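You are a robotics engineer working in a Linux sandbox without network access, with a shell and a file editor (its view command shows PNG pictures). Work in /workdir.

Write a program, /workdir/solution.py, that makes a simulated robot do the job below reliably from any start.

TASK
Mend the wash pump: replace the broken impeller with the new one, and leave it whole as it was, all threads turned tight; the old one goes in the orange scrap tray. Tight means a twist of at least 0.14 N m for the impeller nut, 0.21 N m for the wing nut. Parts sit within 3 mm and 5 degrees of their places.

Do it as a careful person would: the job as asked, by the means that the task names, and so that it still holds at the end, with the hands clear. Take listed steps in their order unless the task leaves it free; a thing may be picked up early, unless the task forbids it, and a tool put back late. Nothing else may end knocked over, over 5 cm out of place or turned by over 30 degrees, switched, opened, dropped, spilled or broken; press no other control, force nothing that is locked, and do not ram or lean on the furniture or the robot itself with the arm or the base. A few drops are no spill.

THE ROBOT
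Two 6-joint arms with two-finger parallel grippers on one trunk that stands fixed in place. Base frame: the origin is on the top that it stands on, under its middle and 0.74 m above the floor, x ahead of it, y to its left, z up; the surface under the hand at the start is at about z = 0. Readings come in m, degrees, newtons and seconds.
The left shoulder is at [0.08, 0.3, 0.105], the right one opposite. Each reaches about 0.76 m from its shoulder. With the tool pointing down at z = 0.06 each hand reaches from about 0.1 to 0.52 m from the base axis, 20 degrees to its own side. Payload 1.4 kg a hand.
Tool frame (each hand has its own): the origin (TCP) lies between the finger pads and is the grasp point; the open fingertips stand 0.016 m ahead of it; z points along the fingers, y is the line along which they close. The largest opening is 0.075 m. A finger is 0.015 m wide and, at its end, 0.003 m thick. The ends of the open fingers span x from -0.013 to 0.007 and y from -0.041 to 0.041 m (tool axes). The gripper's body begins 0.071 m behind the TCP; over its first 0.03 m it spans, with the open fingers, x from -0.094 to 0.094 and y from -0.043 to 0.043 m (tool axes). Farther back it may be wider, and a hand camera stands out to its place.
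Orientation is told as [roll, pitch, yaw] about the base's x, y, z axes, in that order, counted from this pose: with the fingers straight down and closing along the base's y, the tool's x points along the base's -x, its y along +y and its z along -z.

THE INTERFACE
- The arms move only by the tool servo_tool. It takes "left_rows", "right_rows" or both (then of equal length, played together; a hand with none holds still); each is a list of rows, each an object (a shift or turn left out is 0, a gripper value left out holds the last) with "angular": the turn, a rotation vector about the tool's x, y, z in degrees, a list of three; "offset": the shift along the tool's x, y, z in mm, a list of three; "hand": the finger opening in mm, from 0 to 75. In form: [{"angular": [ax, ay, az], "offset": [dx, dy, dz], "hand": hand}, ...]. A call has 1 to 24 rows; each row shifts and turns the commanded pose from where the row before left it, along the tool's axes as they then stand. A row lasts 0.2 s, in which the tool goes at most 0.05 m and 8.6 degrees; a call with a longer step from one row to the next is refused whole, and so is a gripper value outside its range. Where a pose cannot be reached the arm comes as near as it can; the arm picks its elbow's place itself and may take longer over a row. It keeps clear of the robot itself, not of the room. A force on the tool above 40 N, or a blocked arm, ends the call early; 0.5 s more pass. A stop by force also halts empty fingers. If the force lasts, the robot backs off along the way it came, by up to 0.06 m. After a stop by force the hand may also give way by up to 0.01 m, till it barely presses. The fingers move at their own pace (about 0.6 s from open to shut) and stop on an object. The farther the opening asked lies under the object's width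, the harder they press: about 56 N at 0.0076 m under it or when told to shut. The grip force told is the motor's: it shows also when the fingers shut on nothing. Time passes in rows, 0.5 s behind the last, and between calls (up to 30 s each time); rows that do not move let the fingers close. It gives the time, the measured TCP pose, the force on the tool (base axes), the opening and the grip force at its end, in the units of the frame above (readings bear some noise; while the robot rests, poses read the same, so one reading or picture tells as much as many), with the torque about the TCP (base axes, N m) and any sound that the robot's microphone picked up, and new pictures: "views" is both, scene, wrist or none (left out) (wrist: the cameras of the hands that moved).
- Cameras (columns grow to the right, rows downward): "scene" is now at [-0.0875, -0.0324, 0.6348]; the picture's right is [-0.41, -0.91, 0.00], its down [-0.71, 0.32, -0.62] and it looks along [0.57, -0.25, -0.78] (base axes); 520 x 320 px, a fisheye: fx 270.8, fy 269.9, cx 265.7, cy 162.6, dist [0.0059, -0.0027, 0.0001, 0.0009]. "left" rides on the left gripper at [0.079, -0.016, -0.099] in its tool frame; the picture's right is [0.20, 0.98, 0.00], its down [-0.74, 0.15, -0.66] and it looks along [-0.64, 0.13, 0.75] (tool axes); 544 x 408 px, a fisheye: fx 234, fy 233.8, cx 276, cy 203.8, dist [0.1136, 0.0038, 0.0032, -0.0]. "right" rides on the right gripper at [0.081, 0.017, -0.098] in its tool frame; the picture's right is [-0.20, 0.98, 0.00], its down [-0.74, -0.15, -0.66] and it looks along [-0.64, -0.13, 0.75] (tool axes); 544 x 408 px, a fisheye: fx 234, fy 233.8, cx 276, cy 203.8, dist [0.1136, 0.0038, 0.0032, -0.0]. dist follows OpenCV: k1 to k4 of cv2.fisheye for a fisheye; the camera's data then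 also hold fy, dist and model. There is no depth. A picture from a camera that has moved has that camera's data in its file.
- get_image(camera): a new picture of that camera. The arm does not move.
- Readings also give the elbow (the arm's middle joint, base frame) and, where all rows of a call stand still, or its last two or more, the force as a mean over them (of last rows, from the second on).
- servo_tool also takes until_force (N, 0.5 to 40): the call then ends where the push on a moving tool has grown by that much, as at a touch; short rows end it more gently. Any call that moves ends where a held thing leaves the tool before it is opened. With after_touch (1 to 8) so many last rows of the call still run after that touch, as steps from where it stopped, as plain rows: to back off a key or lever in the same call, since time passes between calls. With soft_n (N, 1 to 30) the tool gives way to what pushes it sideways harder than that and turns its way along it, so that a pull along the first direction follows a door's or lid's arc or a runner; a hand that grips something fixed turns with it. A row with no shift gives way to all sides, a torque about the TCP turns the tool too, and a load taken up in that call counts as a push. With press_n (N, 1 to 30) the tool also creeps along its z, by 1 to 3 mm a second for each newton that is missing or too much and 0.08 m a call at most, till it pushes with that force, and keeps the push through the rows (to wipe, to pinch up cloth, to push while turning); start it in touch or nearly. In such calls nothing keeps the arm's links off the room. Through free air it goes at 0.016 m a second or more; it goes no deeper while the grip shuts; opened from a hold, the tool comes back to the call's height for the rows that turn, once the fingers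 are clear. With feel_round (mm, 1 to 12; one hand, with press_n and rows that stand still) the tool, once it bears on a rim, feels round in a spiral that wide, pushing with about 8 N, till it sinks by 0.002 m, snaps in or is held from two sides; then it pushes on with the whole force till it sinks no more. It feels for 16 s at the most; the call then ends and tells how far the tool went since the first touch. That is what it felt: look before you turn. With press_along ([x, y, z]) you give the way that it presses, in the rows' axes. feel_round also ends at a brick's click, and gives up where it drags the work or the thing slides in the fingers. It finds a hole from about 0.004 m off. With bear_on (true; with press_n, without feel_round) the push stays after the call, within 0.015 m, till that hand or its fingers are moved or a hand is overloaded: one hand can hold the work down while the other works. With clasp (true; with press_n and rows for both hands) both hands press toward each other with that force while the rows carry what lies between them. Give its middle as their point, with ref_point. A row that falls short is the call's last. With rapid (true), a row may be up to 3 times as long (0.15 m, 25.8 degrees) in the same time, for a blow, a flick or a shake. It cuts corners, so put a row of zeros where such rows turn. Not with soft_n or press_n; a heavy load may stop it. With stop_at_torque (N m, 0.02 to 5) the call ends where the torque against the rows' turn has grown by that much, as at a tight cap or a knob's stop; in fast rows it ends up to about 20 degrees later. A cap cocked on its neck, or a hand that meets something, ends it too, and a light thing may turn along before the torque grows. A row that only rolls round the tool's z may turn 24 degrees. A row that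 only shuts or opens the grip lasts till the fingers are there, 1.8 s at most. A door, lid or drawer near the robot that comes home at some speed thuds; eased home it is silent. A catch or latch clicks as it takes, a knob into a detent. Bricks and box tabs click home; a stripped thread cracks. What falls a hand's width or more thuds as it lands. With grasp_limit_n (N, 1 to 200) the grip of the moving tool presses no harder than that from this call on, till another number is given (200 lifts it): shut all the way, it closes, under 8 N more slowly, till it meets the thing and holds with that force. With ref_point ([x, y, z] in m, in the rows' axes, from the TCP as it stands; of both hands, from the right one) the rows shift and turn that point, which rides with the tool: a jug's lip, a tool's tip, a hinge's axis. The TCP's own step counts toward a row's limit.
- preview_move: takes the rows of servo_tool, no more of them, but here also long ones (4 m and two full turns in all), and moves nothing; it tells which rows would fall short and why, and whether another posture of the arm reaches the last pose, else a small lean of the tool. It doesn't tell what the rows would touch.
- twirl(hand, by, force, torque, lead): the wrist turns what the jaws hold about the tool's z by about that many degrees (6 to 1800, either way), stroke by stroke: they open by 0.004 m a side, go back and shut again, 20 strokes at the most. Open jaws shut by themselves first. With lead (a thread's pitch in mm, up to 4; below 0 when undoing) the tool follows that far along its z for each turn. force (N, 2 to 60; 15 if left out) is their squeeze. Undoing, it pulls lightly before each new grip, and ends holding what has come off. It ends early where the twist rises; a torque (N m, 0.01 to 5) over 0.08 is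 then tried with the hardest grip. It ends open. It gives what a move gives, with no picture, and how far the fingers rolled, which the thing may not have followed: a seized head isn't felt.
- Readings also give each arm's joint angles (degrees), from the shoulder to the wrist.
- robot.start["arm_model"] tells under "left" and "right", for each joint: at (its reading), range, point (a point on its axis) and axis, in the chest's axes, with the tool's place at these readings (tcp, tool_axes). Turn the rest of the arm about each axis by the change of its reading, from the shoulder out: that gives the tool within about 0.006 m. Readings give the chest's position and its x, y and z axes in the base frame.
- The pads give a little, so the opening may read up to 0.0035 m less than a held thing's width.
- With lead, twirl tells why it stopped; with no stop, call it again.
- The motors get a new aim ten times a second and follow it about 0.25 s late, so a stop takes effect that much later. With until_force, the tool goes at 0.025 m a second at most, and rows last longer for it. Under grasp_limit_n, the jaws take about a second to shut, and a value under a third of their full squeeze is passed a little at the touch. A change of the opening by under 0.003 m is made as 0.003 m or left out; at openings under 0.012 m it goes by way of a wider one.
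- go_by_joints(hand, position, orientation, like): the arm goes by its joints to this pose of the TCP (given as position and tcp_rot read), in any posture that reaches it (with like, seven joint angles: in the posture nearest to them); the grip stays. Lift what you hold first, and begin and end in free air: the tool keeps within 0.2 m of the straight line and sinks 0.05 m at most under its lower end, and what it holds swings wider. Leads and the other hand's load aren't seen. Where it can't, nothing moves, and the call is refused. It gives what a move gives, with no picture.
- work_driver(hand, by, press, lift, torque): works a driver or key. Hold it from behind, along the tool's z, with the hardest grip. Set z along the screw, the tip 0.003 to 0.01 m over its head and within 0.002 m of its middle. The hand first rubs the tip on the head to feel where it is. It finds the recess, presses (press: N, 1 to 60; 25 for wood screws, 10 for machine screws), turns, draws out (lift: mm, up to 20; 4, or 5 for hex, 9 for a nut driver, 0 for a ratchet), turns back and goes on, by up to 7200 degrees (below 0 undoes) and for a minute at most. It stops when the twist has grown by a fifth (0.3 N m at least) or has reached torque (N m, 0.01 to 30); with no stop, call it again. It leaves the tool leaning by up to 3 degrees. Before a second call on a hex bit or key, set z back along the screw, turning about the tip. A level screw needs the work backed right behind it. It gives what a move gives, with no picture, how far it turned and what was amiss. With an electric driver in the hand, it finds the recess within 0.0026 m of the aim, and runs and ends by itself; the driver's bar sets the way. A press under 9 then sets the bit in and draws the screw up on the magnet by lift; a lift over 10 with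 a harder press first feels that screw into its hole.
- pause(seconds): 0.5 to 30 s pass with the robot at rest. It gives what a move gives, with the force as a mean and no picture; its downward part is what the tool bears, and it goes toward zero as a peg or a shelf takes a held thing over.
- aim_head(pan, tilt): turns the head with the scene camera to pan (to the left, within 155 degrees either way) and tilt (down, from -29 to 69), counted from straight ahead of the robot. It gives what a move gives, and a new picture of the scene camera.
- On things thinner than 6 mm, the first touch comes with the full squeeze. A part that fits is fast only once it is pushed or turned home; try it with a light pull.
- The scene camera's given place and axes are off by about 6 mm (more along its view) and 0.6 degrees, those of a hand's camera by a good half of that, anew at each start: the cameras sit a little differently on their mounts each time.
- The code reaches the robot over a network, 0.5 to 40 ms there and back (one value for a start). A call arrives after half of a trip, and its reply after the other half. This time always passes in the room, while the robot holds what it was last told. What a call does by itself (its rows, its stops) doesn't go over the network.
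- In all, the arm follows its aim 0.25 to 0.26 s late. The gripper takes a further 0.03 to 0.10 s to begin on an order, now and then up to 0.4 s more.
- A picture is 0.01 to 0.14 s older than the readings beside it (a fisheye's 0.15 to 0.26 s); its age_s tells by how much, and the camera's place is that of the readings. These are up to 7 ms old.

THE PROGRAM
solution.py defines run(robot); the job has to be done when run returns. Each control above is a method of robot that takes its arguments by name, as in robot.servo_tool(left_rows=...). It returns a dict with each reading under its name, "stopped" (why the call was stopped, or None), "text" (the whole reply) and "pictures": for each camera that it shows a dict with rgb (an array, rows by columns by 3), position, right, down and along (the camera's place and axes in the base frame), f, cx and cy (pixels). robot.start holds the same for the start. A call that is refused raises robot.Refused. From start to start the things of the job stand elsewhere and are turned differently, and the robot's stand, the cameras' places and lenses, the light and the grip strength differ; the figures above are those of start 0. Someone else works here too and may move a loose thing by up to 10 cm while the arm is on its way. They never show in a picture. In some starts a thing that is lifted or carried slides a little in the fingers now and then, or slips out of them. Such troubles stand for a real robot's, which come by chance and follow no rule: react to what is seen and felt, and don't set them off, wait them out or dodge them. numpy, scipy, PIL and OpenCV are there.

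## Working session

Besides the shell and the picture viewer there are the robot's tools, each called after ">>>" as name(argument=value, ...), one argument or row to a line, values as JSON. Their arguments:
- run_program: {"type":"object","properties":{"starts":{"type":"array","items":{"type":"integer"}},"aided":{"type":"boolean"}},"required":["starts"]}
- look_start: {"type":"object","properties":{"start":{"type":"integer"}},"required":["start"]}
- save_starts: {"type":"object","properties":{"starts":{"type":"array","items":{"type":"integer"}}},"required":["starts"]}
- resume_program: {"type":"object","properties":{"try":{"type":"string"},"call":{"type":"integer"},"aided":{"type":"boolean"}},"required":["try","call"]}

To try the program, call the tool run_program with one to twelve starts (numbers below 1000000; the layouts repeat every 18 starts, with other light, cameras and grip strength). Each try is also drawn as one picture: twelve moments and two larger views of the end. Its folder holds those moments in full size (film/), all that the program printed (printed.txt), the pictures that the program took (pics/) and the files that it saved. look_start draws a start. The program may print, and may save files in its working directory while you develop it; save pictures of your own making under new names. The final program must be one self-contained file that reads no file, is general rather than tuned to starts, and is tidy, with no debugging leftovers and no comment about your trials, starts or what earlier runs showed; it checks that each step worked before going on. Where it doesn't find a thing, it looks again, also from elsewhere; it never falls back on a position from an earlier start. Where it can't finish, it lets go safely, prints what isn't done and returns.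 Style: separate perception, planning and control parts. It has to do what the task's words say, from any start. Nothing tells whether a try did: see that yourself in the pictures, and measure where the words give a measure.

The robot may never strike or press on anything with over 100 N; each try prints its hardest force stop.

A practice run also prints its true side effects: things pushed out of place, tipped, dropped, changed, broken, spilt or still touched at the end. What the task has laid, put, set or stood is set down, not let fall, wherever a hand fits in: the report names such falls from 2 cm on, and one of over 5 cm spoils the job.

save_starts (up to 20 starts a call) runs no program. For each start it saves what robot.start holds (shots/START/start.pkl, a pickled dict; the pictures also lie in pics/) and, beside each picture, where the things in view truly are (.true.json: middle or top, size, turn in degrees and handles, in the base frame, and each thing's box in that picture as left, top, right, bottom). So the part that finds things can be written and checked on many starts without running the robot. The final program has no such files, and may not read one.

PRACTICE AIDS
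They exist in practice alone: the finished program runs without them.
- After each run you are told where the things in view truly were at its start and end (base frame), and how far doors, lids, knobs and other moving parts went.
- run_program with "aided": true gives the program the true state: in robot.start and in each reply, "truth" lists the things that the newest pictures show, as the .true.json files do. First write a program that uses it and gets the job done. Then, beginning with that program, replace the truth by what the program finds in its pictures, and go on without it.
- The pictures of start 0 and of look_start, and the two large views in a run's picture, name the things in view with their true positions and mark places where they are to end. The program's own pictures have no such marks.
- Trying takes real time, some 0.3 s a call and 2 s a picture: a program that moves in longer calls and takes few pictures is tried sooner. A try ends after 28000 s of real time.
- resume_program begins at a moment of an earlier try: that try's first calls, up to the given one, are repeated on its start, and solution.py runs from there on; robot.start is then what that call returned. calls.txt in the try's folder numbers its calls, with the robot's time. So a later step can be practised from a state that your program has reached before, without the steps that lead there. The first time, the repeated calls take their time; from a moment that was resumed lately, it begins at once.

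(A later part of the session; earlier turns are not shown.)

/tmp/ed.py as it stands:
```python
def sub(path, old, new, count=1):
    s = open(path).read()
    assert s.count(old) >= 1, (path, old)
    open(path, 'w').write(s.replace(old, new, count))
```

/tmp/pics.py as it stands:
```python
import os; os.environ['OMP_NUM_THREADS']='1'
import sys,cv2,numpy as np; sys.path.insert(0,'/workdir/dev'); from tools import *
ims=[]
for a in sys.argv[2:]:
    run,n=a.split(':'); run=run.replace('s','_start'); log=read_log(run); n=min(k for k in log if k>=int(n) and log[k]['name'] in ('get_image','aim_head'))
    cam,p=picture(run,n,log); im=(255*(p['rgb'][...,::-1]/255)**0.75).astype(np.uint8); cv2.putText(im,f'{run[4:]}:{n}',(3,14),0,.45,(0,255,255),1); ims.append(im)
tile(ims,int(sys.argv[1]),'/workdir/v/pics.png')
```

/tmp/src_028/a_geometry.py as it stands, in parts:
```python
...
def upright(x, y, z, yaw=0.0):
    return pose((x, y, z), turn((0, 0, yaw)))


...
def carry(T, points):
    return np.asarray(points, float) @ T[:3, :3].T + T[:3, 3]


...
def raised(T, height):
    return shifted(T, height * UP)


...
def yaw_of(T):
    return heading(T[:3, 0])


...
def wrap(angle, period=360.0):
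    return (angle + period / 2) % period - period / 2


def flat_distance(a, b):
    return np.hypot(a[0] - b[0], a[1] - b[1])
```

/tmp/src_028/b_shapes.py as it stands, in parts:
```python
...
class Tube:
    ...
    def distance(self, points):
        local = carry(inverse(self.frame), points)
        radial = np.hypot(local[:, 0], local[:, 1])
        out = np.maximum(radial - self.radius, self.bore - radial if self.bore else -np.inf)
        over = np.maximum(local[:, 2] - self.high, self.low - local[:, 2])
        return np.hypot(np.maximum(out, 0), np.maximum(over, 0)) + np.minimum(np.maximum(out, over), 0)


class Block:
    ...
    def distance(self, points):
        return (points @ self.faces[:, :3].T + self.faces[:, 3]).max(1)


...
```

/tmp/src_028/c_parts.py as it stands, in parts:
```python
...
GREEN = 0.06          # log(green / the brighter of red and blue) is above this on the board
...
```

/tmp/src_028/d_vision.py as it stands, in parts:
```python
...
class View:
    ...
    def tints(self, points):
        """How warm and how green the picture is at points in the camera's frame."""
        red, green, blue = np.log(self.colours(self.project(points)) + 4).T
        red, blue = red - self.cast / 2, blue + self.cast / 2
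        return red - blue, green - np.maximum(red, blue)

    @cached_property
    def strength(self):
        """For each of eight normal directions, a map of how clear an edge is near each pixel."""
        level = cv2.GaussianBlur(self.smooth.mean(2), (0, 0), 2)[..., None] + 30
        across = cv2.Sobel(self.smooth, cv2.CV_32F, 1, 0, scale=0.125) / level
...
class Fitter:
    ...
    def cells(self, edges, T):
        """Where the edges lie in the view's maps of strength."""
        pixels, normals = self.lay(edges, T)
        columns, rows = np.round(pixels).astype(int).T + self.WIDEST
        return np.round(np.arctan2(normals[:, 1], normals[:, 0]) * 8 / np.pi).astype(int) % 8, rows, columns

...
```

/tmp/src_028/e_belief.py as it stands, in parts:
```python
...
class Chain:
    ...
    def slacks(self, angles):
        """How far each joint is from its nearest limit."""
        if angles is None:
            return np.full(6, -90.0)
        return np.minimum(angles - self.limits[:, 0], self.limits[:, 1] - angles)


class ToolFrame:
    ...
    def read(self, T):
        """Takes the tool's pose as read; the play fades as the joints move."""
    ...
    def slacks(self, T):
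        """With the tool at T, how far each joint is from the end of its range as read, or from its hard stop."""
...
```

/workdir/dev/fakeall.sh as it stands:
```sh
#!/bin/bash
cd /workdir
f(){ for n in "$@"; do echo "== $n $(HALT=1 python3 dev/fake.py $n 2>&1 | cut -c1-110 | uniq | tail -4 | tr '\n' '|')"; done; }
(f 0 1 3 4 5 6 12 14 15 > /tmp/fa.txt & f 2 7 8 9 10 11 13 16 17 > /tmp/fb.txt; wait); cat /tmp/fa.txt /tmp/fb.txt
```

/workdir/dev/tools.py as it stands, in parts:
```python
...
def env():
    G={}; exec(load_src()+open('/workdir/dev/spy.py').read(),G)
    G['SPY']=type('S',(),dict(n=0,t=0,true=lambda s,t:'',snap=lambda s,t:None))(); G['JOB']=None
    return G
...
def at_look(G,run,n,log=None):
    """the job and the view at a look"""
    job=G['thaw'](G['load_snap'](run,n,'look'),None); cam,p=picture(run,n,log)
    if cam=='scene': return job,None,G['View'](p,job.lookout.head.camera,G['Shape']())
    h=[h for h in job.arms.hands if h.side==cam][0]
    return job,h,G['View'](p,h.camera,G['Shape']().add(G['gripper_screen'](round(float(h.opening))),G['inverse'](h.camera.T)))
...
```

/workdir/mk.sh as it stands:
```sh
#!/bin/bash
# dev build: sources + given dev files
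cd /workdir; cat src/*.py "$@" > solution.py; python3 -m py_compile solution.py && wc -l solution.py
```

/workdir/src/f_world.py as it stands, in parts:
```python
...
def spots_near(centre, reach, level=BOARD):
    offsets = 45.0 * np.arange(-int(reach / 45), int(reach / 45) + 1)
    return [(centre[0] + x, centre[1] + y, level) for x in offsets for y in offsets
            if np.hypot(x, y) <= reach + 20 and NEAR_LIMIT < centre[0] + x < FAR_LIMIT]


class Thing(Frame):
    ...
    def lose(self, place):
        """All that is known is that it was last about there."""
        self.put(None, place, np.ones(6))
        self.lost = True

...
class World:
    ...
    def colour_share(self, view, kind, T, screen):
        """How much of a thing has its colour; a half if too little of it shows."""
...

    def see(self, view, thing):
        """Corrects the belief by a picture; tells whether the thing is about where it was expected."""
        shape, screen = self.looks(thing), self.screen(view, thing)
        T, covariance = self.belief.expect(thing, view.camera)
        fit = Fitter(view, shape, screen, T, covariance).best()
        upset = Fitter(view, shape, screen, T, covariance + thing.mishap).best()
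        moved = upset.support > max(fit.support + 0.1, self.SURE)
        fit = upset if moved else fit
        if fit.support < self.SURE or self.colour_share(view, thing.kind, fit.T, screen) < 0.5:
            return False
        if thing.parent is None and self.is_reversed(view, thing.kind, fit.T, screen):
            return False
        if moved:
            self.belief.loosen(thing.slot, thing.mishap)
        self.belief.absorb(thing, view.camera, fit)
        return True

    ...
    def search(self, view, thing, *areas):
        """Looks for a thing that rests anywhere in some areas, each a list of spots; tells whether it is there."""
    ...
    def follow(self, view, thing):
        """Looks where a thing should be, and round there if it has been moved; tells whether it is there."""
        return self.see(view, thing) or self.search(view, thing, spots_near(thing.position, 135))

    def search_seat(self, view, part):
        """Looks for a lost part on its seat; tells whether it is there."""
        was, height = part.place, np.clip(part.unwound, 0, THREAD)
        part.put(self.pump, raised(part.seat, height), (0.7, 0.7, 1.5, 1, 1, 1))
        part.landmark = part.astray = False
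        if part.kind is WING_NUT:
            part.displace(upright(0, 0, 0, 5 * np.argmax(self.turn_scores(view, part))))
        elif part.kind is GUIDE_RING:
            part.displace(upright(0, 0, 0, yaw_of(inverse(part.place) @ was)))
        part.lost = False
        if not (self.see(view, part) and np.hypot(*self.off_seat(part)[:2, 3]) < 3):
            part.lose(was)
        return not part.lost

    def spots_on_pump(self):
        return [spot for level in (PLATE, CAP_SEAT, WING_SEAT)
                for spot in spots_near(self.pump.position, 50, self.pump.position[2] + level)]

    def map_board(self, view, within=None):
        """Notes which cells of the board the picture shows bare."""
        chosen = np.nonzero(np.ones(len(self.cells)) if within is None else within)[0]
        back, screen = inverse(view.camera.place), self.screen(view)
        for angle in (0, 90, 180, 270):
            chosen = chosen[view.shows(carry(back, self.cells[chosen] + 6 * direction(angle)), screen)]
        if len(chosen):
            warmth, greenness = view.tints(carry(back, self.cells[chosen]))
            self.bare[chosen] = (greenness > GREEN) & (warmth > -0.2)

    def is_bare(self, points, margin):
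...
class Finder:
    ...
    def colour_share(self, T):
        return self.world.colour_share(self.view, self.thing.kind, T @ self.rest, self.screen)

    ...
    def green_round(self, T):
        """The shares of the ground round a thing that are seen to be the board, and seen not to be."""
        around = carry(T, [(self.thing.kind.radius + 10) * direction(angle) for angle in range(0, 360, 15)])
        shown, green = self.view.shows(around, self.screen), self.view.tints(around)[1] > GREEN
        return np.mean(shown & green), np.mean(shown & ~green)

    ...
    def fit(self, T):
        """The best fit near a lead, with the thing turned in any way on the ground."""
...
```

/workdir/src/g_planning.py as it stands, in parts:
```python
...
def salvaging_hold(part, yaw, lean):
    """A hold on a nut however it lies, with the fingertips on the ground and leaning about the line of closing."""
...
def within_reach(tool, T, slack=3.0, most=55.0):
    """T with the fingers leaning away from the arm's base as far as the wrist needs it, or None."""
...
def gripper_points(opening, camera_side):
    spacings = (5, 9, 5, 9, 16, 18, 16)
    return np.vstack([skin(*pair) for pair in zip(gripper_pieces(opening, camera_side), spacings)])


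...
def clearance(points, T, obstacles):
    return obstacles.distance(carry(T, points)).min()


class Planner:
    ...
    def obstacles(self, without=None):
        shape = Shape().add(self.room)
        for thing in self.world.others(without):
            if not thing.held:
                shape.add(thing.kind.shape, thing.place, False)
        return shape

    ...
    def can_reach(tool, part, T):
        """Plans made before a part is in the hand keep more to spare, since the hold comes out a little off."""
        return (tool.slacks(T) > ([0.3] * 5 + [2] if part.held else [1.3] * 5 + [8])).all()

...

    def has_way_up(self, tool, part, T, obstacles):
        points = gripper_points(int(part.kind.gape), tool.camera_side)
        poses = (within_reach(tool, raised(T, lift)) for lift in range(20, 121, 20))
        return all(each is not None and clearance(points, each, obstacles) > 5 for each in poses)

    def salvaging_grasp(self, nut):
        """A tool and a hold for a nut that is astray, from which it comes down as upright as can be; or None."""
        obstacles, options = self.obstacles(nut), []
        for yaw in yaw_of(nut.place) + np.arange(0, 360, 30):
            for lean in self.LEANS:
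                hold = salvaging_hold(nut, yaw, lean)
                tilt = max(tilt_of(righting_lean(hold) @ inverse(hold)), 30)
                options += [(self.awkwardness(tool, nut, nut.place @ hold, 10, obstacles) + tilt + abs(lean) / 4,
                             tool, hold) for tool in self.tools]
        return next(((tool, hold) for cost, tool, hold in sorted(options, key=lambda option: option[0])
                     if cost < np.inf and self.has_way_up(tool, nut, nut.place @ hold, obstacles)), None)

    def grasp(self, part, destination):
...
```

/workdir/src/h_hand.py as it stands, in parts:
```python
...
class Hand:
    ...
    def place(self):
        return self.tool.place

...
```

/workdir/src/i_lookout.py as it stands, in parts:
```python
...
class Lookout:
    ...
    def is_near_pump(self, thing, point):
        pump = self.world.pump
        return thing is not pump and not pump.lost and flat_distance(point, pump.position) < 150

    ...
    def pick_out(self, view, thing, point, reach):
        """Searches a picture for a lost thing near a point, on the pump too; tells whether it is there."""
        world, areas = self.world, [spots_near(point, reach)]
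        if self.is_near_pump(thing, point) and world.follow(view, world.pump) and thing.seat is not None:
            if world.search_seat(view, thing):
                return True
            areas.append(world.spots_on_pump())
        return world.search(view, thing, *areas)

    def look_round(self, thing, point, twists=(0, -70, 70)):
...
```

```bash
cd /workdir; cat > /tmp/d3.py <<'EOF'
import os; os.environ['OMP_NUM_THREADS']='1'
import sys; sys.path.insert(0,'dev')
from tools import *
import numpy as np
np.set_printoptions(precision=1,suppress=True,linewidth=200)
G=env(); G['say']=print
globals().update({k:v for k,v in G.items() if not k.startswith('__') and k not in('picture',)})
job,h,v=at_look(G,'030_start2',279); G['JOB']=job
w=job.world
print([ (n.position,n.lost,n.parent is w.pump) for n in w.nuts], w.pump.position,yaw_of(w.pump.place))
nut=[n for n in w.nuts if n.lost or flat_distance(n.position,np.array([276,94,0]))<20][0]
nut.lose(upright(276,94,8)); job.lookout.pick_out(v,nut,nut.position,0)
print(nut.position,nut.lost)
P=job.arms.planner; obs=P.obstacles(nut)
for tool in P.tools:
  print(tool.camera_side)
  for yaw in yaw_of(nut.place)+np.arange(0,360,30):
    line=f'{wrap(yaw):5.0f}'
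    for lean in P.LEANS:
        T=nut.place@salvaging_hold(nut,yaw,lean); pts=gripper_points(42,tool.camera_side); pts=pts[pts[:,2]<8]
        d=obs.distance(carry(T,pts))
        line+=f' | {int(P.can_reach(tool,nut,T))}{int(P.has_way_up(tool,nut,T,obs))} {d.min():4.0f} z{pts[d.argmin(),2]:4.0f}'
    print(line)
EOF
python3 /tmp/d3.py; python3 /tmp/pics.py 3 030s2:276 030s2:279 030s7:794
```

```text
[(array([ 379.13, -159.71,    7.05]), False, False), (array([276.93,  93.71,   8.03]), False, False), (array([224.35, -48.76, 110.02]), False, True)] [259.61  -0.25   8.01] -1.0950557297120285
   see@0 motor ok 0.74 n327 d[ 1.   0.9 -0.7  0.1 -0.   0.2] / 0.74 n327 d[ 1.1  0.8 -0.8  0.  -0.1  0.3] col 1.00 sd[0.9 0.7 0.5 0.2 0.2 0.2] 0.3s
        at [259.9  -0.    8. ] yaw -1.0 tilt 0.1 
   see@0 wing nut NO 0.34 n99 d[-0.2  2.1 -2.9 -0.5 -0.2  0.2] / 0.43 n99 d[-1.1  8.1  1.1 -0.1 -0.5 -1.6] col 1.00 sd[0.7 0.7 1.5 1.  1.  1. ] 0.1s
        at [226.5  49.7 116.1] yaw 34.0 tilt 0.1 offseat [-0.  0.  6.] 
   search@0 wing nut ok [0.76] [] [0.48, 0.47] [] [0.47, 0.47, 0.46] [] at [276.7  94.    8. ] yaw 9.8 tilt 1.0 11.6s 
[276.7   94.02   8.04] False
-1
   10 | 10  -16 z -90 | 10  -18 z -75 | 10  -17 z -75 | 10  -13 z -75 | 10  -12 z -75 | 10  -10 z -75 | 10   -2 z -47 | 10   -2 z -45 | 10   -1 z -45
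   40 | 10  -17 z-112 | 10  -18 z -97 | 10  -18 z -82 | 10  -18 z -82 | 10   -5 z -82 | 10   -1 z -82 | 10    3 z -82 | 10   10 z -82 | 10   11 z   2
   70 | 00  -25 z -82 | 00  -18 z -97 | 00  -17 z -90 | 00  -18 z -82 | 10   -5 z -82 | 11   -1 z -82 | 11    1 z -82 | 10   13 z   7 | 10   14 z   7
  100 | 00  -17 z-112 | 00  -18 z -97 | 00  -17 z -90 | 00  -18 z -82 | 00   -5 z -82 | 00    3 z -82 | 00    8 z -82 | 00   16 z   7 | 00   14 z   7
  130 | 00  -17 z -86 | 00  -17 z -78 | 00  -16 z -75 | 00   -7 z -75 | 00   -7 z -75 | 00   -6 z -75 | 00   -1 z -45 | 00    3 z -45 | 00    7 z -39
  160 | 00  -15 z -75 | 00  -17 z -75 | 00  -17 z -75 | 00  -13 z -75 | 00  -12 z -75 | 00  -11 z -75 | 00  -10 z -75 | 00   -3 z -75 | 00   -2 z -82
 -170 | 00   -2 z -58 | 00   -6 z -58 | 00   -9 z -58 | 00   -9 z -68 | 00  -12 z -75 | 00  -18 z -75 | 10  -17 z -75 | 10  -15 z -75 | 10  -16 z -75
 -140 | 10   -2 z -26 | 10   -7 z -50 | 10  -14 z -50 | 10  -18 z -58 | 10  -17 z -68 | 10  -18 z -78 | 10  -20 z -31 | 10  -24 z -41 | 10  -27 z -45
 -110 | 10   -2 z -26 | 10   -1 z -32 | 10   -5 z -60 | 10  -14 z -58 | 10  -17 z -68 | 10  -16 z -82 | 10  -19 z -36 | 10  -25 z -58 | 10  -27 z -60
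  -80 | 10   -2 z -26 | 10   -3 z -58 | 10   -7 z -54 | 10  -15 z -54 | 10  -17 z -68 | 10  -18 z -78 | 10  -19 z -36 | 10  -25 z -58 | 10  -27 z -60
  -50 | 10   -2 z -50 | 10   -8 z -50 | 10  -12 z -50 | 10  -18 z -58 | 10  -17 z -68 | 10  -18 z -78 | 10  -19 z -31 | 10  -19 z -39 | 00  -21 z -39
  -20 | 10   -6 z -75 | 10  -11 z -75 | 10   -9 z -75 | 10  -12 z -75 | 10  -12 z -75 | 10  -16 z -75 | 10  -17 z -75 | 10  -15 z -75 | 00  -16 z -75
1
   10 | 10  -15 z -75 | 10  -18 z -75 | 10  -17 z -75 | 10  -13 z -75 | 10  -12 z -75 | 00   -6 z -75 | 00   -2 z -47 | 00   -2 z -45 | 00   -1 z -45
   40 | 10  -17 z -86 | 10  -15 z -82 | 10   -6 z -86 | 10   -3 z -82 | 10   -3 z -82 | 00    1 z -45 | 00    6 z -39 | 00   10 z -39 | 00   11 z   2
   70 | 10  -22 z -82 | 10  -18 z -97 | 10  -17 z -90 | 10  -18 z -82 | 10   -5 z -82 | 00   -0 z -82 | 00    1 z -82 | 00   13 z   7 | 00   14 z   7
  100 | 10  -23 z -82 | 10  -18 z -97 | 10  -17 z -90 | 10  -18 z -82 | 10   -5 z -82 | 00   -0 z -93 | 00    1 z -82 | 00   13 z -82 | 00   14 z   7
  130 | 10  -17 z -97 | 10  -17 z -75 | 10  -16 z -75 | 10  -13 z -82 | 10   -5 z -75 | 10   -5 z -75 | 10   -1 z -45 | 00    3 z -45 | 00    7 z -39
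  160 | 10  -15 z -75 | 10  -18 z -75 | 10  -17 z -75 | 10  -13 z -75 | 10  -12 z -75 | 10  -11 z -75 | 10  -12 z -75 | 10  -10 z -75 | 10   -5 z -82
 -170 | 00   -2 z -58 | 00   -6 z -58 | 00   -9 z -58 | 00   -9 z -75 | 00  -12 z -75 | 00  -18 z -75 | 00  -17 z -75 | 00  -17 z -86 | 00  -17 z -86
 -140 | 00   -2 z -26 | 00   -7 z -50 | 00  -14 z -50 | 00  -18 z -58 | 00  -17 z -68 | 00  -18 z -78 | 00  -20 z -31 | 00  -24 z -41 | 00  -27 z -45
 -110 | 00   -2 z -26 | 00   -1 z -32 | 00   -5 z -60 | 00  -14 z -58 | 00  -17 z -68 | 00  -16 z -82 | 00  -19 z -36 | 00  -25 z -58 | 00  -27 z -60
  -80 | 00   -2 z -26 | 00   -3 z -58 | 00   -7 z -54 | 00  -15 z -54 | 00  -17 z -68 | 00  -18 z -78 | 00  -19 z -36 | 00  -25 z -58 | 00  -27 z -60
  -50 | 00   -2 z -50 | 00   -8 z -50 | 00  -12 z -50 | 10  -18 z -58 | 10  -17 z -68 | 10  -18 z -78 | 10  -19 z -31 | 10  -19 z -39 | 10  -21 z -39
  -20 | 10   -6 z -75 | 10   -5 z -58 | 10   -9 z -75 | 10   -9 z -75 | 10  -12 z -75 | 10  -14 z -75 | 10  -16 z -75 | 10  -15 z -75 | 10  -16 z -75
```

```bash
cd /workdir; cat >> /tmp/d3.py <<'EOF'
tool=P.tools[0]
pts=gripper_points(42,tool.camera_side)
for yaw in (25,40,55,70):
  for lean in (18,26,34):
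    T=nut.place@salvaging_hold(nut,yaw,lean)
    out=[]
    for lift in range(0,121,20):
        e=within_reach(tool,raised(T,lift))
        if e is None: out.append('None'); continue
        d=obs.distance(carry(e,pts)); out.append(f'{d.min():.0f}@{pts[d.argmin()]}')
    print(yaw,lean,tool.slacks(T),out)
EOF
python3 /tmp/d3.py | tail -12; grep -h "impeller nut" runs/026_start*/trace.txt | grep "see" | head -5;  for f in runs/026_start*/trace.txt runs/028_start*/trace.txt; do grep -A1 -E "see.* impeller nut" $f | paste - - 2>/dev/null | grep -E "offseat" | awk '{print $5}' | tr '\n' ' '; echo; done | head -20
```

```text
25 18 [143.06  96.1   68.16  27.02  74.18  62.25] ['-1@[  6.86 -41.57 -44.57]', '1@[  6.2  -28.84 -19.6 ]', '-1@[  5.83 -27.07  -2.67]', '-0@[  2.86 -24.    16.  ]', '17@[-10.36 -24.    16.  ]', '22@[  5.5 -24.   16. ]', '32@[  5.5 -24.   16. ]']
25 26 [145.83  90.78  71.97  22.03  68.57  66.67] ['5@[  6.86 -41.57 -44.57]', '3@[  6.4  -35.16 -27.2 ]', '-0@[  5.79 -26.63   0.  ]', '1@[  0.21 -24.    16.  ]', '17@[-13. -24.  16.]', '23@[  5.5 -24.   16. ]', '35@[  5.5 -24.   16. ]']
25 34 [148.14  85.02  75.95  16.55  63.51  71.35] ['7@[  5.5 -24.   16. ]', '7@[  6.4  -35.16 -27.2 ]', '0@[  5.75 -26.3    2.  ]', '1@[ -2.43 -24.    16.  ]', '17@[-13. -24.  16.]', '24@[  5.5 -24.   16. ]', '38@[ -2.43 -24.    16.  ]']
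40 18 [144.45 101.5   60.89  32.85  72.15  48.24] ['3@[ 85.14 -40.   -82.  ]', '4@[  6.4  -35.16 -27.2 ]', '-0@[  5.79 -26.63   0.  ]', '-0@[  2.86 -24.    16.  ]', '18@[ -7.71 -24.    16.  ]', '22@[  5.5 -24.   16. ]', '32@[  5.5 -24.   16. ]']
40 26 [147.52  97.46  62.57  30.18  65.36  52.71] ['4@[  5.5 -24.   16. ]', '6@[  6.2  -28.84 -19.6 ]', '-1@[  5.79 -26.63   0.  ]', '0@[  0.21 -24.    16.  ]', '17@[-13. -24.  16.]', '20@[  5.5 -24.   16. ]', '32@[  5.5 -24.   16. ]']
40 34 [150.06  92.84  64.44  26.97  59.    57.46] ['5@[  2.86 -24.    16.  ]', '7@[  6.2  -28.84 -19.6 ]', '-1@[  5.79 -26.63   0.  ]', '1@[ -2.43 -21.    16.  ]', '16@[-13. -24.  16.]', '19@[  5.5 -24.   16. ]', '33@[  0.21 -24.    16.  ]']
55 18 [145.53  98.45  53.96  38.78  71.05  33.69] ['1@[ 98. -24. -82.]', '11@[  6.2  -28.84 -19.6 ]', '5@[  5.75 -26.3    2.  ]', '1@[  5.5 -24.   16. ]', '20@[  0.21 -24.    16.  ]', '26@[  5.5 -24.   16. ]', '35@[  5.5 -24.   16. ]']
55 26 [149.09 101.27  53.85  38.54  63.43  38.07] ['6@[  5.5 -24.   16. ]', '11@[  5.5 -24.   16. ]', '4@[  5.75 -26.3    2.  ]', '2@[  2.86 -24.    16.  ]', '20@[ -7.71 -24.    16.  ]', '24@[  5.5 -24.   16. ]', '34@[  5.5 -24.   16. ]']
55 34 [152.11 100.41  54.07  37.73  56.08  42.63] ['5@[  2.86 -24.    16.  ]', '8@[  5.5 -24.   16. ]', '3@[  5.67 -23.     6.67]', '2@[  0.21 -24.    16.  ]', '18@[-13. -24.  16.]', '22@[  5.5 -24.   16. ]', '34@[  5.5 -24.   16. ]']
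70 18 [145.45  92.45  47.12  44.82  71.08  17.82] ['1@[ 98. -24. -82.]', '17@[  5.5 -24.   16. ]', '11@[  5.71 -21.     4.  ]', '7@[  5.5 -21.   16. ]', '22@[  5.5 -21.   16. ]', '32@[  5.5 -21.   16. ]', '39@[  5.5 -21.   16. ]']
70 26 [149.35  93.84  45.09  47.41  63.01  21.68] ['9@[  5.5 -24.   16. ]', '14@[  5.5 -24.   16. ]', '9@[  5.67 -23.     6.67]', '5@[  5.5 -21.   16. ]', '22@[  0.21 -21.    16.  ]', '29@[  5.5 -21.   16. ]', '38@[  5.5 -21.   16. ]']
70 34 [152.75  96.33  43.44  49.71  54.97  25.42] ['7@[  5.5 -24.   16. ]', '11@[  5.5 -24.   16. ]', '6@[  5.64 -21.     8.  ]', '5@[  2.86 -21.    16.  ]', '21@[ -7.71 -21.    16.  ]', '27@[  5.5 -21.   16. ]', '38@[  5.5 -21.   16. ]']
   see@317 impeller nut ok 0.70 n46 d[ 0.  -0.   0.1  0.2 -0.   0. ] / 0.71 n46 d[-0.1  0.1  0.5  0.2 -0.  -0. ] col 1.00 sd[0.7 0.5 0.8 1.1 1.3 1. ] 0.1s
   see@322 impeller nut ok 0.73 n46 d[ 0.  0.  0. -0. -0. -0.] / 0.73 n47 d[-0.   0.   0.1 -0.2 -0.1  0. ] col 1.00 sd[0.4 0.3 0.6 0.7 0.8 1. ] 0.1s
   see@328 impeller nut ok 0.65 n91 d[-0.9 -1.2  0.1  0.   0.1  0. ] / 0.65 n91 d[-0.8 -1.3 -0.1  0.1  0.1  0.1] col 1.00 sd[0.8 0.7 0.7 0.6 0.6 2.3] 0.2s
   see@379 impeller nut ok 0.58 n91 d[-0.6  0.9 -0.2  0.1  0.2  0. ] / 0.60 n91 d[-0.8  1.1  0.   0.4  0.8  0.1] col 1.00 sd[0.9 0.7 0.7 0.5 0.5 2.3] 0.2s
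   see@381 impeller nut ok 0.68 n91 d[-0.1  0.2 -0.2 -0.1 -0.1  0. ] / 0.69 n91 d[-0.   0.3 -0.2 -0.1 -0.3  0. ] col 1.00 sd[0.6 0.4 0.6 0.5 0.5 2.3] 0.2s
0.70 0.82 ] 0.75 yaw 
0.77 0.86 yaw 0.84 yaw 
0.78 0.75 yaw 0.64 yaw 
0.81 0.84 yaw 0.82 yaw 
0.70 0.67 yaw 0.68 ] 
0.80 0.85 ] 0.77 yaw 
0.80 0.85 yaw 0.80 yaw 
0.81 0.90 yaw 0.79 yaw 
0.79 0.78 yaw 0.81 yaw 
0.74 0.92 yaw 0.76 yaw 
0.79 0.81 yaw 0.63 yaw 
0.75 0.86 yaw 0.72 yaw 
0.78 0.87 ] 0.79 yaw 
0.78 0.85 ] 0.68 yaw 
0.79 0.89 yaw 0.76 yaw 
0.71 0.88 yaw 0.88 yaw 
0.82 0.71 yaw 0.75 yaw 
0.83 0.83 yaw 0.72 yaw 
```

View /workdir/v/pics.png

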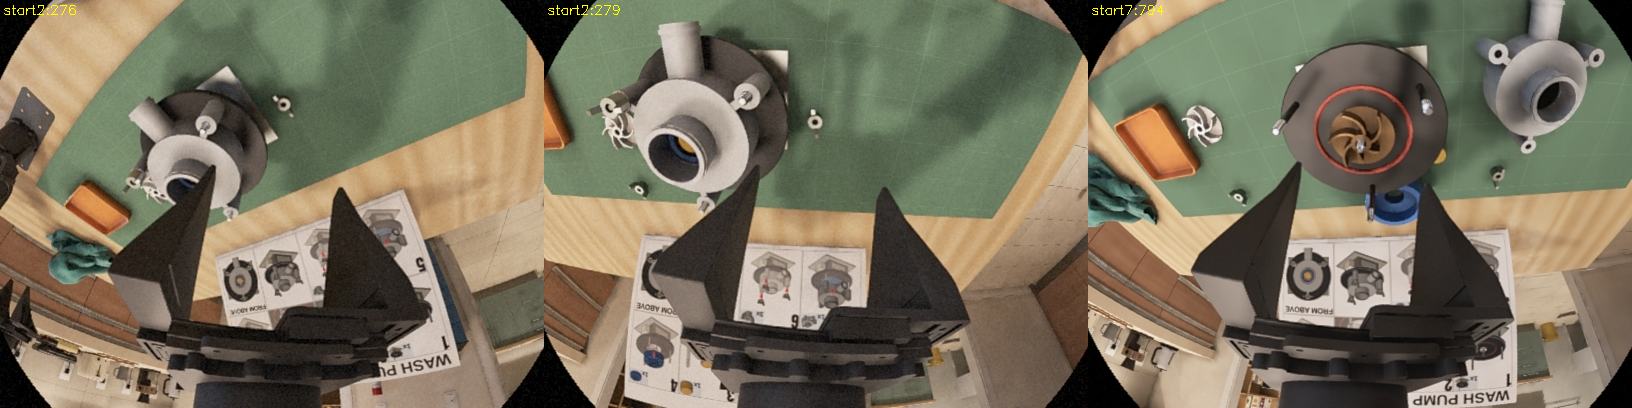

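```bash
cd /workdir; rm -rf /tmp/src_030; cp -r src /tmp/src_030; cat > /tmp/e1.py <<'EOF'
import sys; sys.path.insert(0,'/tmp')
from ed import sub
sub('src/d_vision.py','''        return red - blue, green - np.maximum(red, blue)
''','''        return red - blue, green - np.maximum(red, blue)

    def has_board_colour(self, points):
        warmth, greenness = self.tints(points)
        return (greenness > GREEN) & (warmth > -0.2)
''')
sub('src/f_world.py','''            warmth, greenness = view.tints(carry(back, self.cells[chosen]))
            self.bare[chosen] = (greenness > GREEN) & (warmth > -0.2)
''','''            self.bare[chosen] = view.has_board_colour(carry(back, self.cells[chosen]))
''')
sub('src/f_world.py','''self.view.tints(around)[1] > GREEN
''','''self.view.has_board_colour(around)
''')
sub('src/f_world.py','''    def see(self, view, thing):
''','''    def see(self, view, thing, needed=SURE):
''')
sub('src/f_world.py','''        if fit.support < self.SURE or self.colour_share(view, thing.kind, fit.T, screen) < 0.5:
''','''        if fit.support < needed or self.colour_share(view, thing.kind, fit.T, screen) < 0.5:
''')
sub('src/f_world.py','''    def search_seat(self, view, part):
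''','''    def search_seat(self, view, part, needed):
''')
sub('src/f_world.py','''        if not (self.see(view, part) and np.hypot''','''        if not (self.see(view, part, needed) and np.hypot''')
sub('src/i_lookout.py','''        world, areas = self.world, [spots_near(point, reach)]
        if self.is_near_pump(thing, point) and world.follow(view, world.pump) and thing.seat is not None:
            if world.search_seat(view, thing):
                return True
            areas.append(world.spots_on_pump())
        return world.search(view, thing, *areas)
''','''        world, around = self.world, spots_near(point, reach)
        if self.is_near_pump(thing, point) and world.follow(view, world.pump) and thing.seat is not None:
            return (world.search_seat(view, thing, world.SUREST)
                    or world.search(view, thing, around, world.spots_on_pump())
                    or world.search_seat(view, thing, world.SURE))
        return world.search(view, thing, around)
''')
sub('src/g_planning.py','''    def has_way_up(self, tool, part, T, obstacles):
''','''    def has_way_up(self, tool, part, T, obstacles, room):
''')
sub('src/g_planning.py','''clearance(points, each, obstacles) > 5 for each in poses)''','''clearance(points, each, obstacles) > room for each in poses)''')
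sub('src/g_planning.py','''        for yaw in yaw_of(nut.place) + np.arange(0, 360, 30):
''','''        for yaw in yaw_of(nut.place) + np.arange(0, 360, 15):
''')
sub('src/g_planning.py','''        return next(((tool, hold) for cost, tool, hold in sorted(options, key=lambda option: option[0])
                     if cost < np.inf and self.has_way_up(tool, nut, nut.place @ hold, obstacles)), None)
''','''        options.sort(key=lambda option: option[0])
        return next(((tool, hold) for room in (5, 2.5) for cost, tool, hold in options
                     if cost < np.inf and self.has_way_up(tool, nut, nut.place @ hold, obstacles, room)), None)
''')
EOF
python3 /tmp/e1.py; grep -n "def see\b\|def see(\|search_seat\|has_way_up\|salvaging_grasp" dev/*.py; sed -n 1,200p dev/spy.py | grep -n "see" 
```

```text
dev/spy.py:170:@wrap_method(Planner, 'salvaging_grasp')
127:@wrap_method(World, 'see')
128:def _see(old, w, view, thing):
133:    say(f"   see@{SPY.n} {thing.kind.name} {'ok' if ok else 'NO'} {text} {time.process_time() - t0:.1f}s")
140:@wrap_method(World, 'see_fingers')
```

```bash
cd /workdir; sed -n 120,185p dev/spy.py; sed -i '128s/.*/def _see(old, w, view, thing, *a):/' dev/spy.py; sed -n 129,131p dev/spy.py
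```

```text
@wrap_method(Fitter, 'best')
def _best(old, f, *a):
    fit = old(f, *a); FITS.append((f, fit)); del FITS[:-4]; return fit


@wrap_method(World, 'see')
def _see(old, w, view, thing):
    del FITS[:]
    t0 = time.process_time(); ok = old(w, view, thing)
    text = ' / '.join(f"{fit.support:.2f} n{fit.count} d{step_of(inverse(f.guess) @ fit.T).round(1)}" for f, fit in FITS)
    if FITS: text += f" col {w.colour_share(view, thing.kind, FITS[0][1].T, FITS[0][0].screen):.2f} sd{np.sqrt(np.diag(FITS[0][0].covariance)).round(1)}"
    say(f"   see@{SPY.n} {thing.kind.name} {'ok' if ok else 'NO'} {text} {time.process_time() - t0:.1f}s")
    off = f" offseat {w.off_seat(thing)[:3, 3]}" if thing.seat is not None and flat_distance(thing.position, w.pump.position) < 90 else ''
    held = f" inhand {carry(thing.T, thing.kind.tips * UP).round(1)}" if thing.held else ''
    say(f"        at {thing.position.round(1)} yaw {yaw_of(thing.place):.1f} tilt {tilt_of(thing.place):.1f}{off}{held}", SPY.true(thing))
    return ok


@wrap_method(World, 'see_fingers')
def _fingers(old, w, view, tool, opening):
    ok = old(w, view, tool, opening); f, fit = FITS[-1]
    say(f"   fingers@{SPY.n} {'ok' if ok else 'NO'} {fit.support:.2f} n{fit.count} d{step_of(inverse(f.guess) @ fit.T).round(1)}")
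    return ok


FOUND = []


@wrap_method(Finder, 'finds')
def _finds(old, f, spots):
    fits = old(f, spots); FOUND.append(str(sorted((round(float(x.support), 2) for x in fits), reverse=True)[:3])); return fits


@wrap_method(World, 'search')
def _search(old, w, view, thing, *a):
    del FOUND[:]
    t0 = time.process_time(); ok = old(w, view, thing, *a)
    say(f"   search@{SPY.n} {thing.kind.name} {'ok' if ok else 'NO'} {'TOPPLED ' if thing.astray else ''}{' '.join(FOUND)} at {thing.position.round(1)} yaw {yaw_of(thing.place):.1f} tilt {tilt_of(thing.place):.1f} {time.process_time() - t0:.1f}s", SPY.true(thing) if ok else '')
    return ok


@wrap_method(Planner, 'grasp')
def _grasp(old, p, part, destination):
    t0 = time.process_time(); plan = old(p, part, destination)
    say(f"   plan {part.kind.name} -> {destination.__name__}:", plan and f"{'right' if plan[0].camera_side > 0 else 'left'} yaw {tool_yaw(part.place @ plan[1]):.0f} pitch {-np.degrees(np.arcsin(plan[1][2, 0])):.0f}", f"{time.process_time() - t0:.1f}s")
    return plan


@wrap_method(Planner, 'salvaging_grasp')
def _salvage(old, p, part):
    t0 = time.process_time(); plan = old(p, part); T = plan and part.place @ plan[1]
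    say(f"   salvage {part.kind.name}:", plan and f"{'right' if plan[0].camera_side > 0 else 'left'} yaw {tool_yaw(T):.0f} (part {yaw_of(part.place):.0f}) lean {np.degrees(np.arcsin(T[2, 0])):.0f} after {tilt_of(righting_lean(plan[1]) @ inverse(plan[1])):.0f}", f"{time.process_time() - t0:.1f}s")
    return plan


@wrap_method(Spanner, 'turn_to')
def _turn(old, s, *a, **k):
    done = old(s, *a, **k)
    say(f"        twist {s.twist:.1f} unwound {s.nut.unwound:.3f}", '' if done else 'STOPPED', SPY.true(s.nut))
    return done


@wrap_method(Spanner, 'felt_torque')
def _felt(old, s, *a):
    del FITS[:]
    t0 = time.process_time(); ok = old(w, view, thing)
    text = ' / '.join(f"{fit.support:.2f} n{fit.count} d{step_of(inverse(f.guess) @ fit.T).round(1)}" for f, fit in FITS)
```

```bash
cd /workdir; sed -i '130s/ok = old(w, view, thing)/ok = old(w, view, thing, *a)/' dev/spy.py; ./mk.sh dev/spy.py; python3 - <<'EOF'
s=open('/tmp/d3.py').read()
s=s[:s.index('for tool in P.tools:')]+"P.salvaging_grasp(nut)\n"
open('/tmp/d4.py','w').write(s)
EOF
python3 /tmp/d4.py | tail -3; cat /tmp/refind.py | head -30; time dev/fakeall.sh
```

```text
2559 solution.py
   search@0 wing nut ok [0.76] [] [0.48, 0.47] [] [0.47, 0.47, 0.46] [] at [276.7  94.    8. ] yaw 9.8 tilt 1.0 11.8s 
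[276.7   94.02   8.04] False
   salvage wing nut: left yaw 70 (part 10) lean 26 after 2 2.3s
import os; os.environ['OMP_NUM_THREADS']='1'
import sys,re; sys.path.insert(0,'dev')
from tools import *
import numpy as np
np.set_printoptions(precision=1,suppress=True,linewidth=200)
G=env(); G['say']=lambda *a:print(*a) if a[0].startswith('   search') else None
globals().update({k:v for k,v in G.items() if not k.startswith('__') and k not in('picture',)})
for a in sys.argv[1:]:
    run,which,calls=a.split(':'); run=run.replace('s','_start'); log=read_log(run)
    for n in map(int,calls.split(',')):
        job,h,v=at_look(G,run,n,log); G['JOB']=job; w=job.world; G['SPY'].n=n
        t=eval('w.'+which); near=not t.lost; t.lose(t.place)
        job.lookout.pick_out(v,t,t.position,0 if near else 180)
== 0 The pump is mended. Tightened to (N m): impeller nut 0.27, wing nut 0.34, wing nut 0.34, wing nut 0.34.|t 1251 calls 745 cpu 19|
== 1 The pump is mended. Tightened to (N m): impeller nut 0.27, wing nut 0.34, wing nut 0.34, wing nut 0.34.|t 1275 calls 752 cpu 22|
== 3 The pump is mended. Tightened to (N m): impeller nut 0.27, wing nut 0.34, wing nut 0.34, wing nut 0.34.|t 1301 calls 767 cpu 23|
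== 4 The pump is mended. Tightened to (N m): impeller nut 0.27, wing nut 0.34, wing nut 0.34, wing nut 0.34.|t 1293 calls 760 cpu 23|
== 5 The pump is mended. Tightened to (N m): impeller nut 0.27, wing nut 0.34, wing nut 0.34, wing nut 0.34.|t 1255 calls 750 cpu 20|
== 6 The pump is mended. Tightened to (N m): impeller nut 0.27, wing nut 0.34, wing nut 0.34, wing nut 0.34.|t 1278 calls 752 cpu 23|
== 12 The pump is mended. Tightened to (N m): impeller nut 0.27, wing nut 0.34, wing nut 0.34, wing nut 0.34.|t 1249 calls 744 cpu 21|
== 14 The pump is mended. Tightened to (N m): impeller nut 0.27, wing nut 0.34, wing nut 0.34, wing nut 0.34.|t 1290 calls 760 cpu 23|
== 15 The pump is mended. Tightened to (N m): impeller nut 0.27, wing nut 0.34, wing nut 0.34, wing nut 0.34.|t 1255 calls 746 cpu 22|
== 2 The pump is mended. Tightened to (N m): impeller nut 0.27, wing nut 0.34, wing nut 0.34, wing nut 0.34.|t 1297 calls 762 cpu 21|
== 7 The pump is mended. Tightened to (N m): impeller nut 0.27, wing nut 0.34, wing nut 0.34, wing nut 0.34.|t 1293 calls 762 cpu 23|
== 8 The pump is mended. Tightened to (N m): impeller nut 0.27, wing nut 0.34, wing nut 0.34, wing nut 0.34.|t 1278 calls 755 cpu 22|
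== 9 The pump is mended. Tightened to (N m): impeller nut 0.27, wing nut 0.34, wing nut 0.34, wing nut 0.34.|t 1294 calls 761 cpu 23|
== 10 The pump is mended. Tightened to (N m): impeller nut 0.27, wing nut 0.34, wing nut 0.34, wing nut 0.34.|t 1288 calls 760 cpu 22|
== 11 The pump is mended. Tightened to (N m): impeller nut 0.27, wing nut 0.34, wing nut 0.34, wing nut 0.34.|t 1281 calls 753 cpu 23|
== 13 The pump is mended. Tightened to (N m): impeller nut 0.27, wing nut 0.34, wing nut 0.34, wing nut 0.34.|t 1293 calls 758 cpu 22|
== 16 The pump is mended. Tightened to (N m): impeller nut 0.27, wing nut 0.34, wing nut 0.34, wing nut 0.34.|t 1256 calls 748 cpu 21|
== 17 The pump is mended. Tightened to (N m): impeller nut 0.27, wing nut 0.34, wing nut 0.34, wing nut 0.34.|t 1281 calls 756 cpu 22|
real	3m23.997s
user	6m34.523s
sys	0m2.739s
```

```bash
cd /workdir; (python3 /tmp/refind.py "030s7:cap:791,797,816,860,903" "030s12:nuts[1]:326,332,335,358" > /tmp/ra.txt 2>&1 & python3 /tmp/refind.py "030s5:nuts[0]:131,170,206,313,336" "030s2:nuts[0]:132,154,177" > /tmp/rb.txt 2>&1; wait); cut -c1-200 /tmp/ra.txt /tmp/rb.txt
```

```text
   search@791 impeller nut ok [0.66] [] [] [] [] [] at [326.   72.9   5.3] yaw -167.1 tilt 4.0 10.4s 
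   search@797 impeller nut ok [0.63] [] [] [] [] [] at [326.4  72.7   3.7] yaw -0.4 tilt 4.6 11.4s 
   search@816 impeller nut ok [0.61] [] [] [] [] [] at [325.3  73.3   6.5] yaw -0.3 tilt 1.9 11.9s 
   search@860 impeller nut ok [0.68] [] [0.47] [] [] [] at [340.2  94.4   5.3] yaw 26.1 tilt 4.1 11.6s 
   search@903 impeller nut ok TOPPLED [0.59] [0.67] [] at [387.3 222.9  17.8] yaw -43.7 tilt 90.0 6.7s 
   search@326 motor NO [] at [ 263.3 -102.1    8. ] yaw 0.9 tilt 0.1 0.1s 
   search@326 wing nut NO [] [] [] at [255.1 -78.2 159.2] yaw -37.0 tilt 3.7 4.9s 
   search@332 wing nut NO TOPPLED [] [] [] at [ 328.5 -571.8    8.8] yaw 89.0 tilt 93.8 14.6s 
   search@335 wing nut NO TOPPLED [] [] [] at [ 328.5 -571.8    8.8] yaw 89.0 tilt 93.8 15.2s 
   search@358 wing nut NO TOPPLED [] [] [] at [ 343.2 -620.9   15.8] yaw 2.4 tilt 91.6 14.7s 
   search@131 wing nut ok TOPPLED [] [] [0.58] [] [] [] at [443.6  45.1   7.3] yaw 69.6 tilt 87.8 22.0s 
   search@170 wing nut ok TOPPLED [] [0.84] [0.63, 0.52] at [440.7  39.1   8.4] yaw 57.7 tilt 89.4 11.4s 
   search@206 wing nut ok TOPPLED [] [0.58] [] at [ 237.9 -527.4    8.1] yaw -88.3 tilt 93.2 14.4s 
   search@313 wing nut ok TOPPLED [] [] [0.5] at [312.7 303.4  16. ] yaw -122.5 tilt 96.4 15.7s 
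   search@336 wing nut ok [0.72] [] [0.45] at [304.4 311.5   7.9] yaw -5.7 tilt 0.5 15.6s 
   search@132 wing nut ok TOPPLED [] [] [0.7] [] [] [] at [428.3 -64.6   7.6] yaw 59.8 tilt 87.7 23.4s 
   search@154 wing nut ok TOPPLED [] [0.76, 0.45] [0.72] at [ 367.  -214.    17.8] yaw -29.5 tilt 93.4 14.1s 
   search@177 wing nut ok [0.84] [0.46] [0.52] at [ 367.2 -229.9    7.9] yaw 2.0 tilt 0.6 14.2s 
```

```bash
cd /workdir; ./mk.sh; awk 'length>120' solution.py | wc -l; python3 -m pyflakes solution.py 2>&1 | head; grep -nE "open\(|pickle|truth|SPY|say\(|print\(" solution.py; cp solution.py /tmp/candidate_031.py; rm -rf /tmp/src_031; cp -r src /tmp/src_031; python3 - <<'EOF'
import re
s=open('/workdir/solution.py').read()
names=set(re.findall(r'^\s*(?:def|class) (\w+)',s,re.M))|set(re.findall(r'^\s*([A-Z_]{3,}) =',s,re.M))
print([n for n in names if len(re.findall(r'\b'+n+r'\b',s))<2])
EOF
head -30 solution.py
```

```text
2335 solution.py
0
python3.13: No module named pyflakes
2231:                    print(f'Also, {trouble}.')
2309:                print(f'Trying to {name}: {trouble}.')
2328:            print(f'The pump is mended. Tightened to (N m): {torques}.')
2331:            print('Not done: ' + '; '.join(name for name, _ in steps[self.done:]) + '.')
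[]
"""Mends the wash pump: takes it apart, scraps the broken impeller, fits the new one and screws all tight again.

Perception fits the parts' edges to the pictures, and keeps the parts' places and the arms' errors in one filter.
Planning chooses the hand, the hold, a free place on the board and a clear way.
Control moves the arms, works the nuts, and checks each step by sight and by touch.
"""

from contextlib import suppress
from dataclasses import dataclass
from functools import cached_property, lru_cache, partial
from itertools import islice

import cv2
import numpy as np
from scipy.spatial import ConvexHull
from scipy.spatial.transform import Rotation

# ======================================================================================
# Geometry. Lengths are mm, angles degrees, poses 4 x 4 matrices.
# ======================================================================================

UP = np.array([0.0, 0.0, 1.0])
TOOL_DOWN = np.diag([-1.0, 1.0, -1.0])


def turn(vector):
    return cv2.Rodrigues(np.radians(np.asarray(vector, float)))[0]


def turn_vector(matrix):
```

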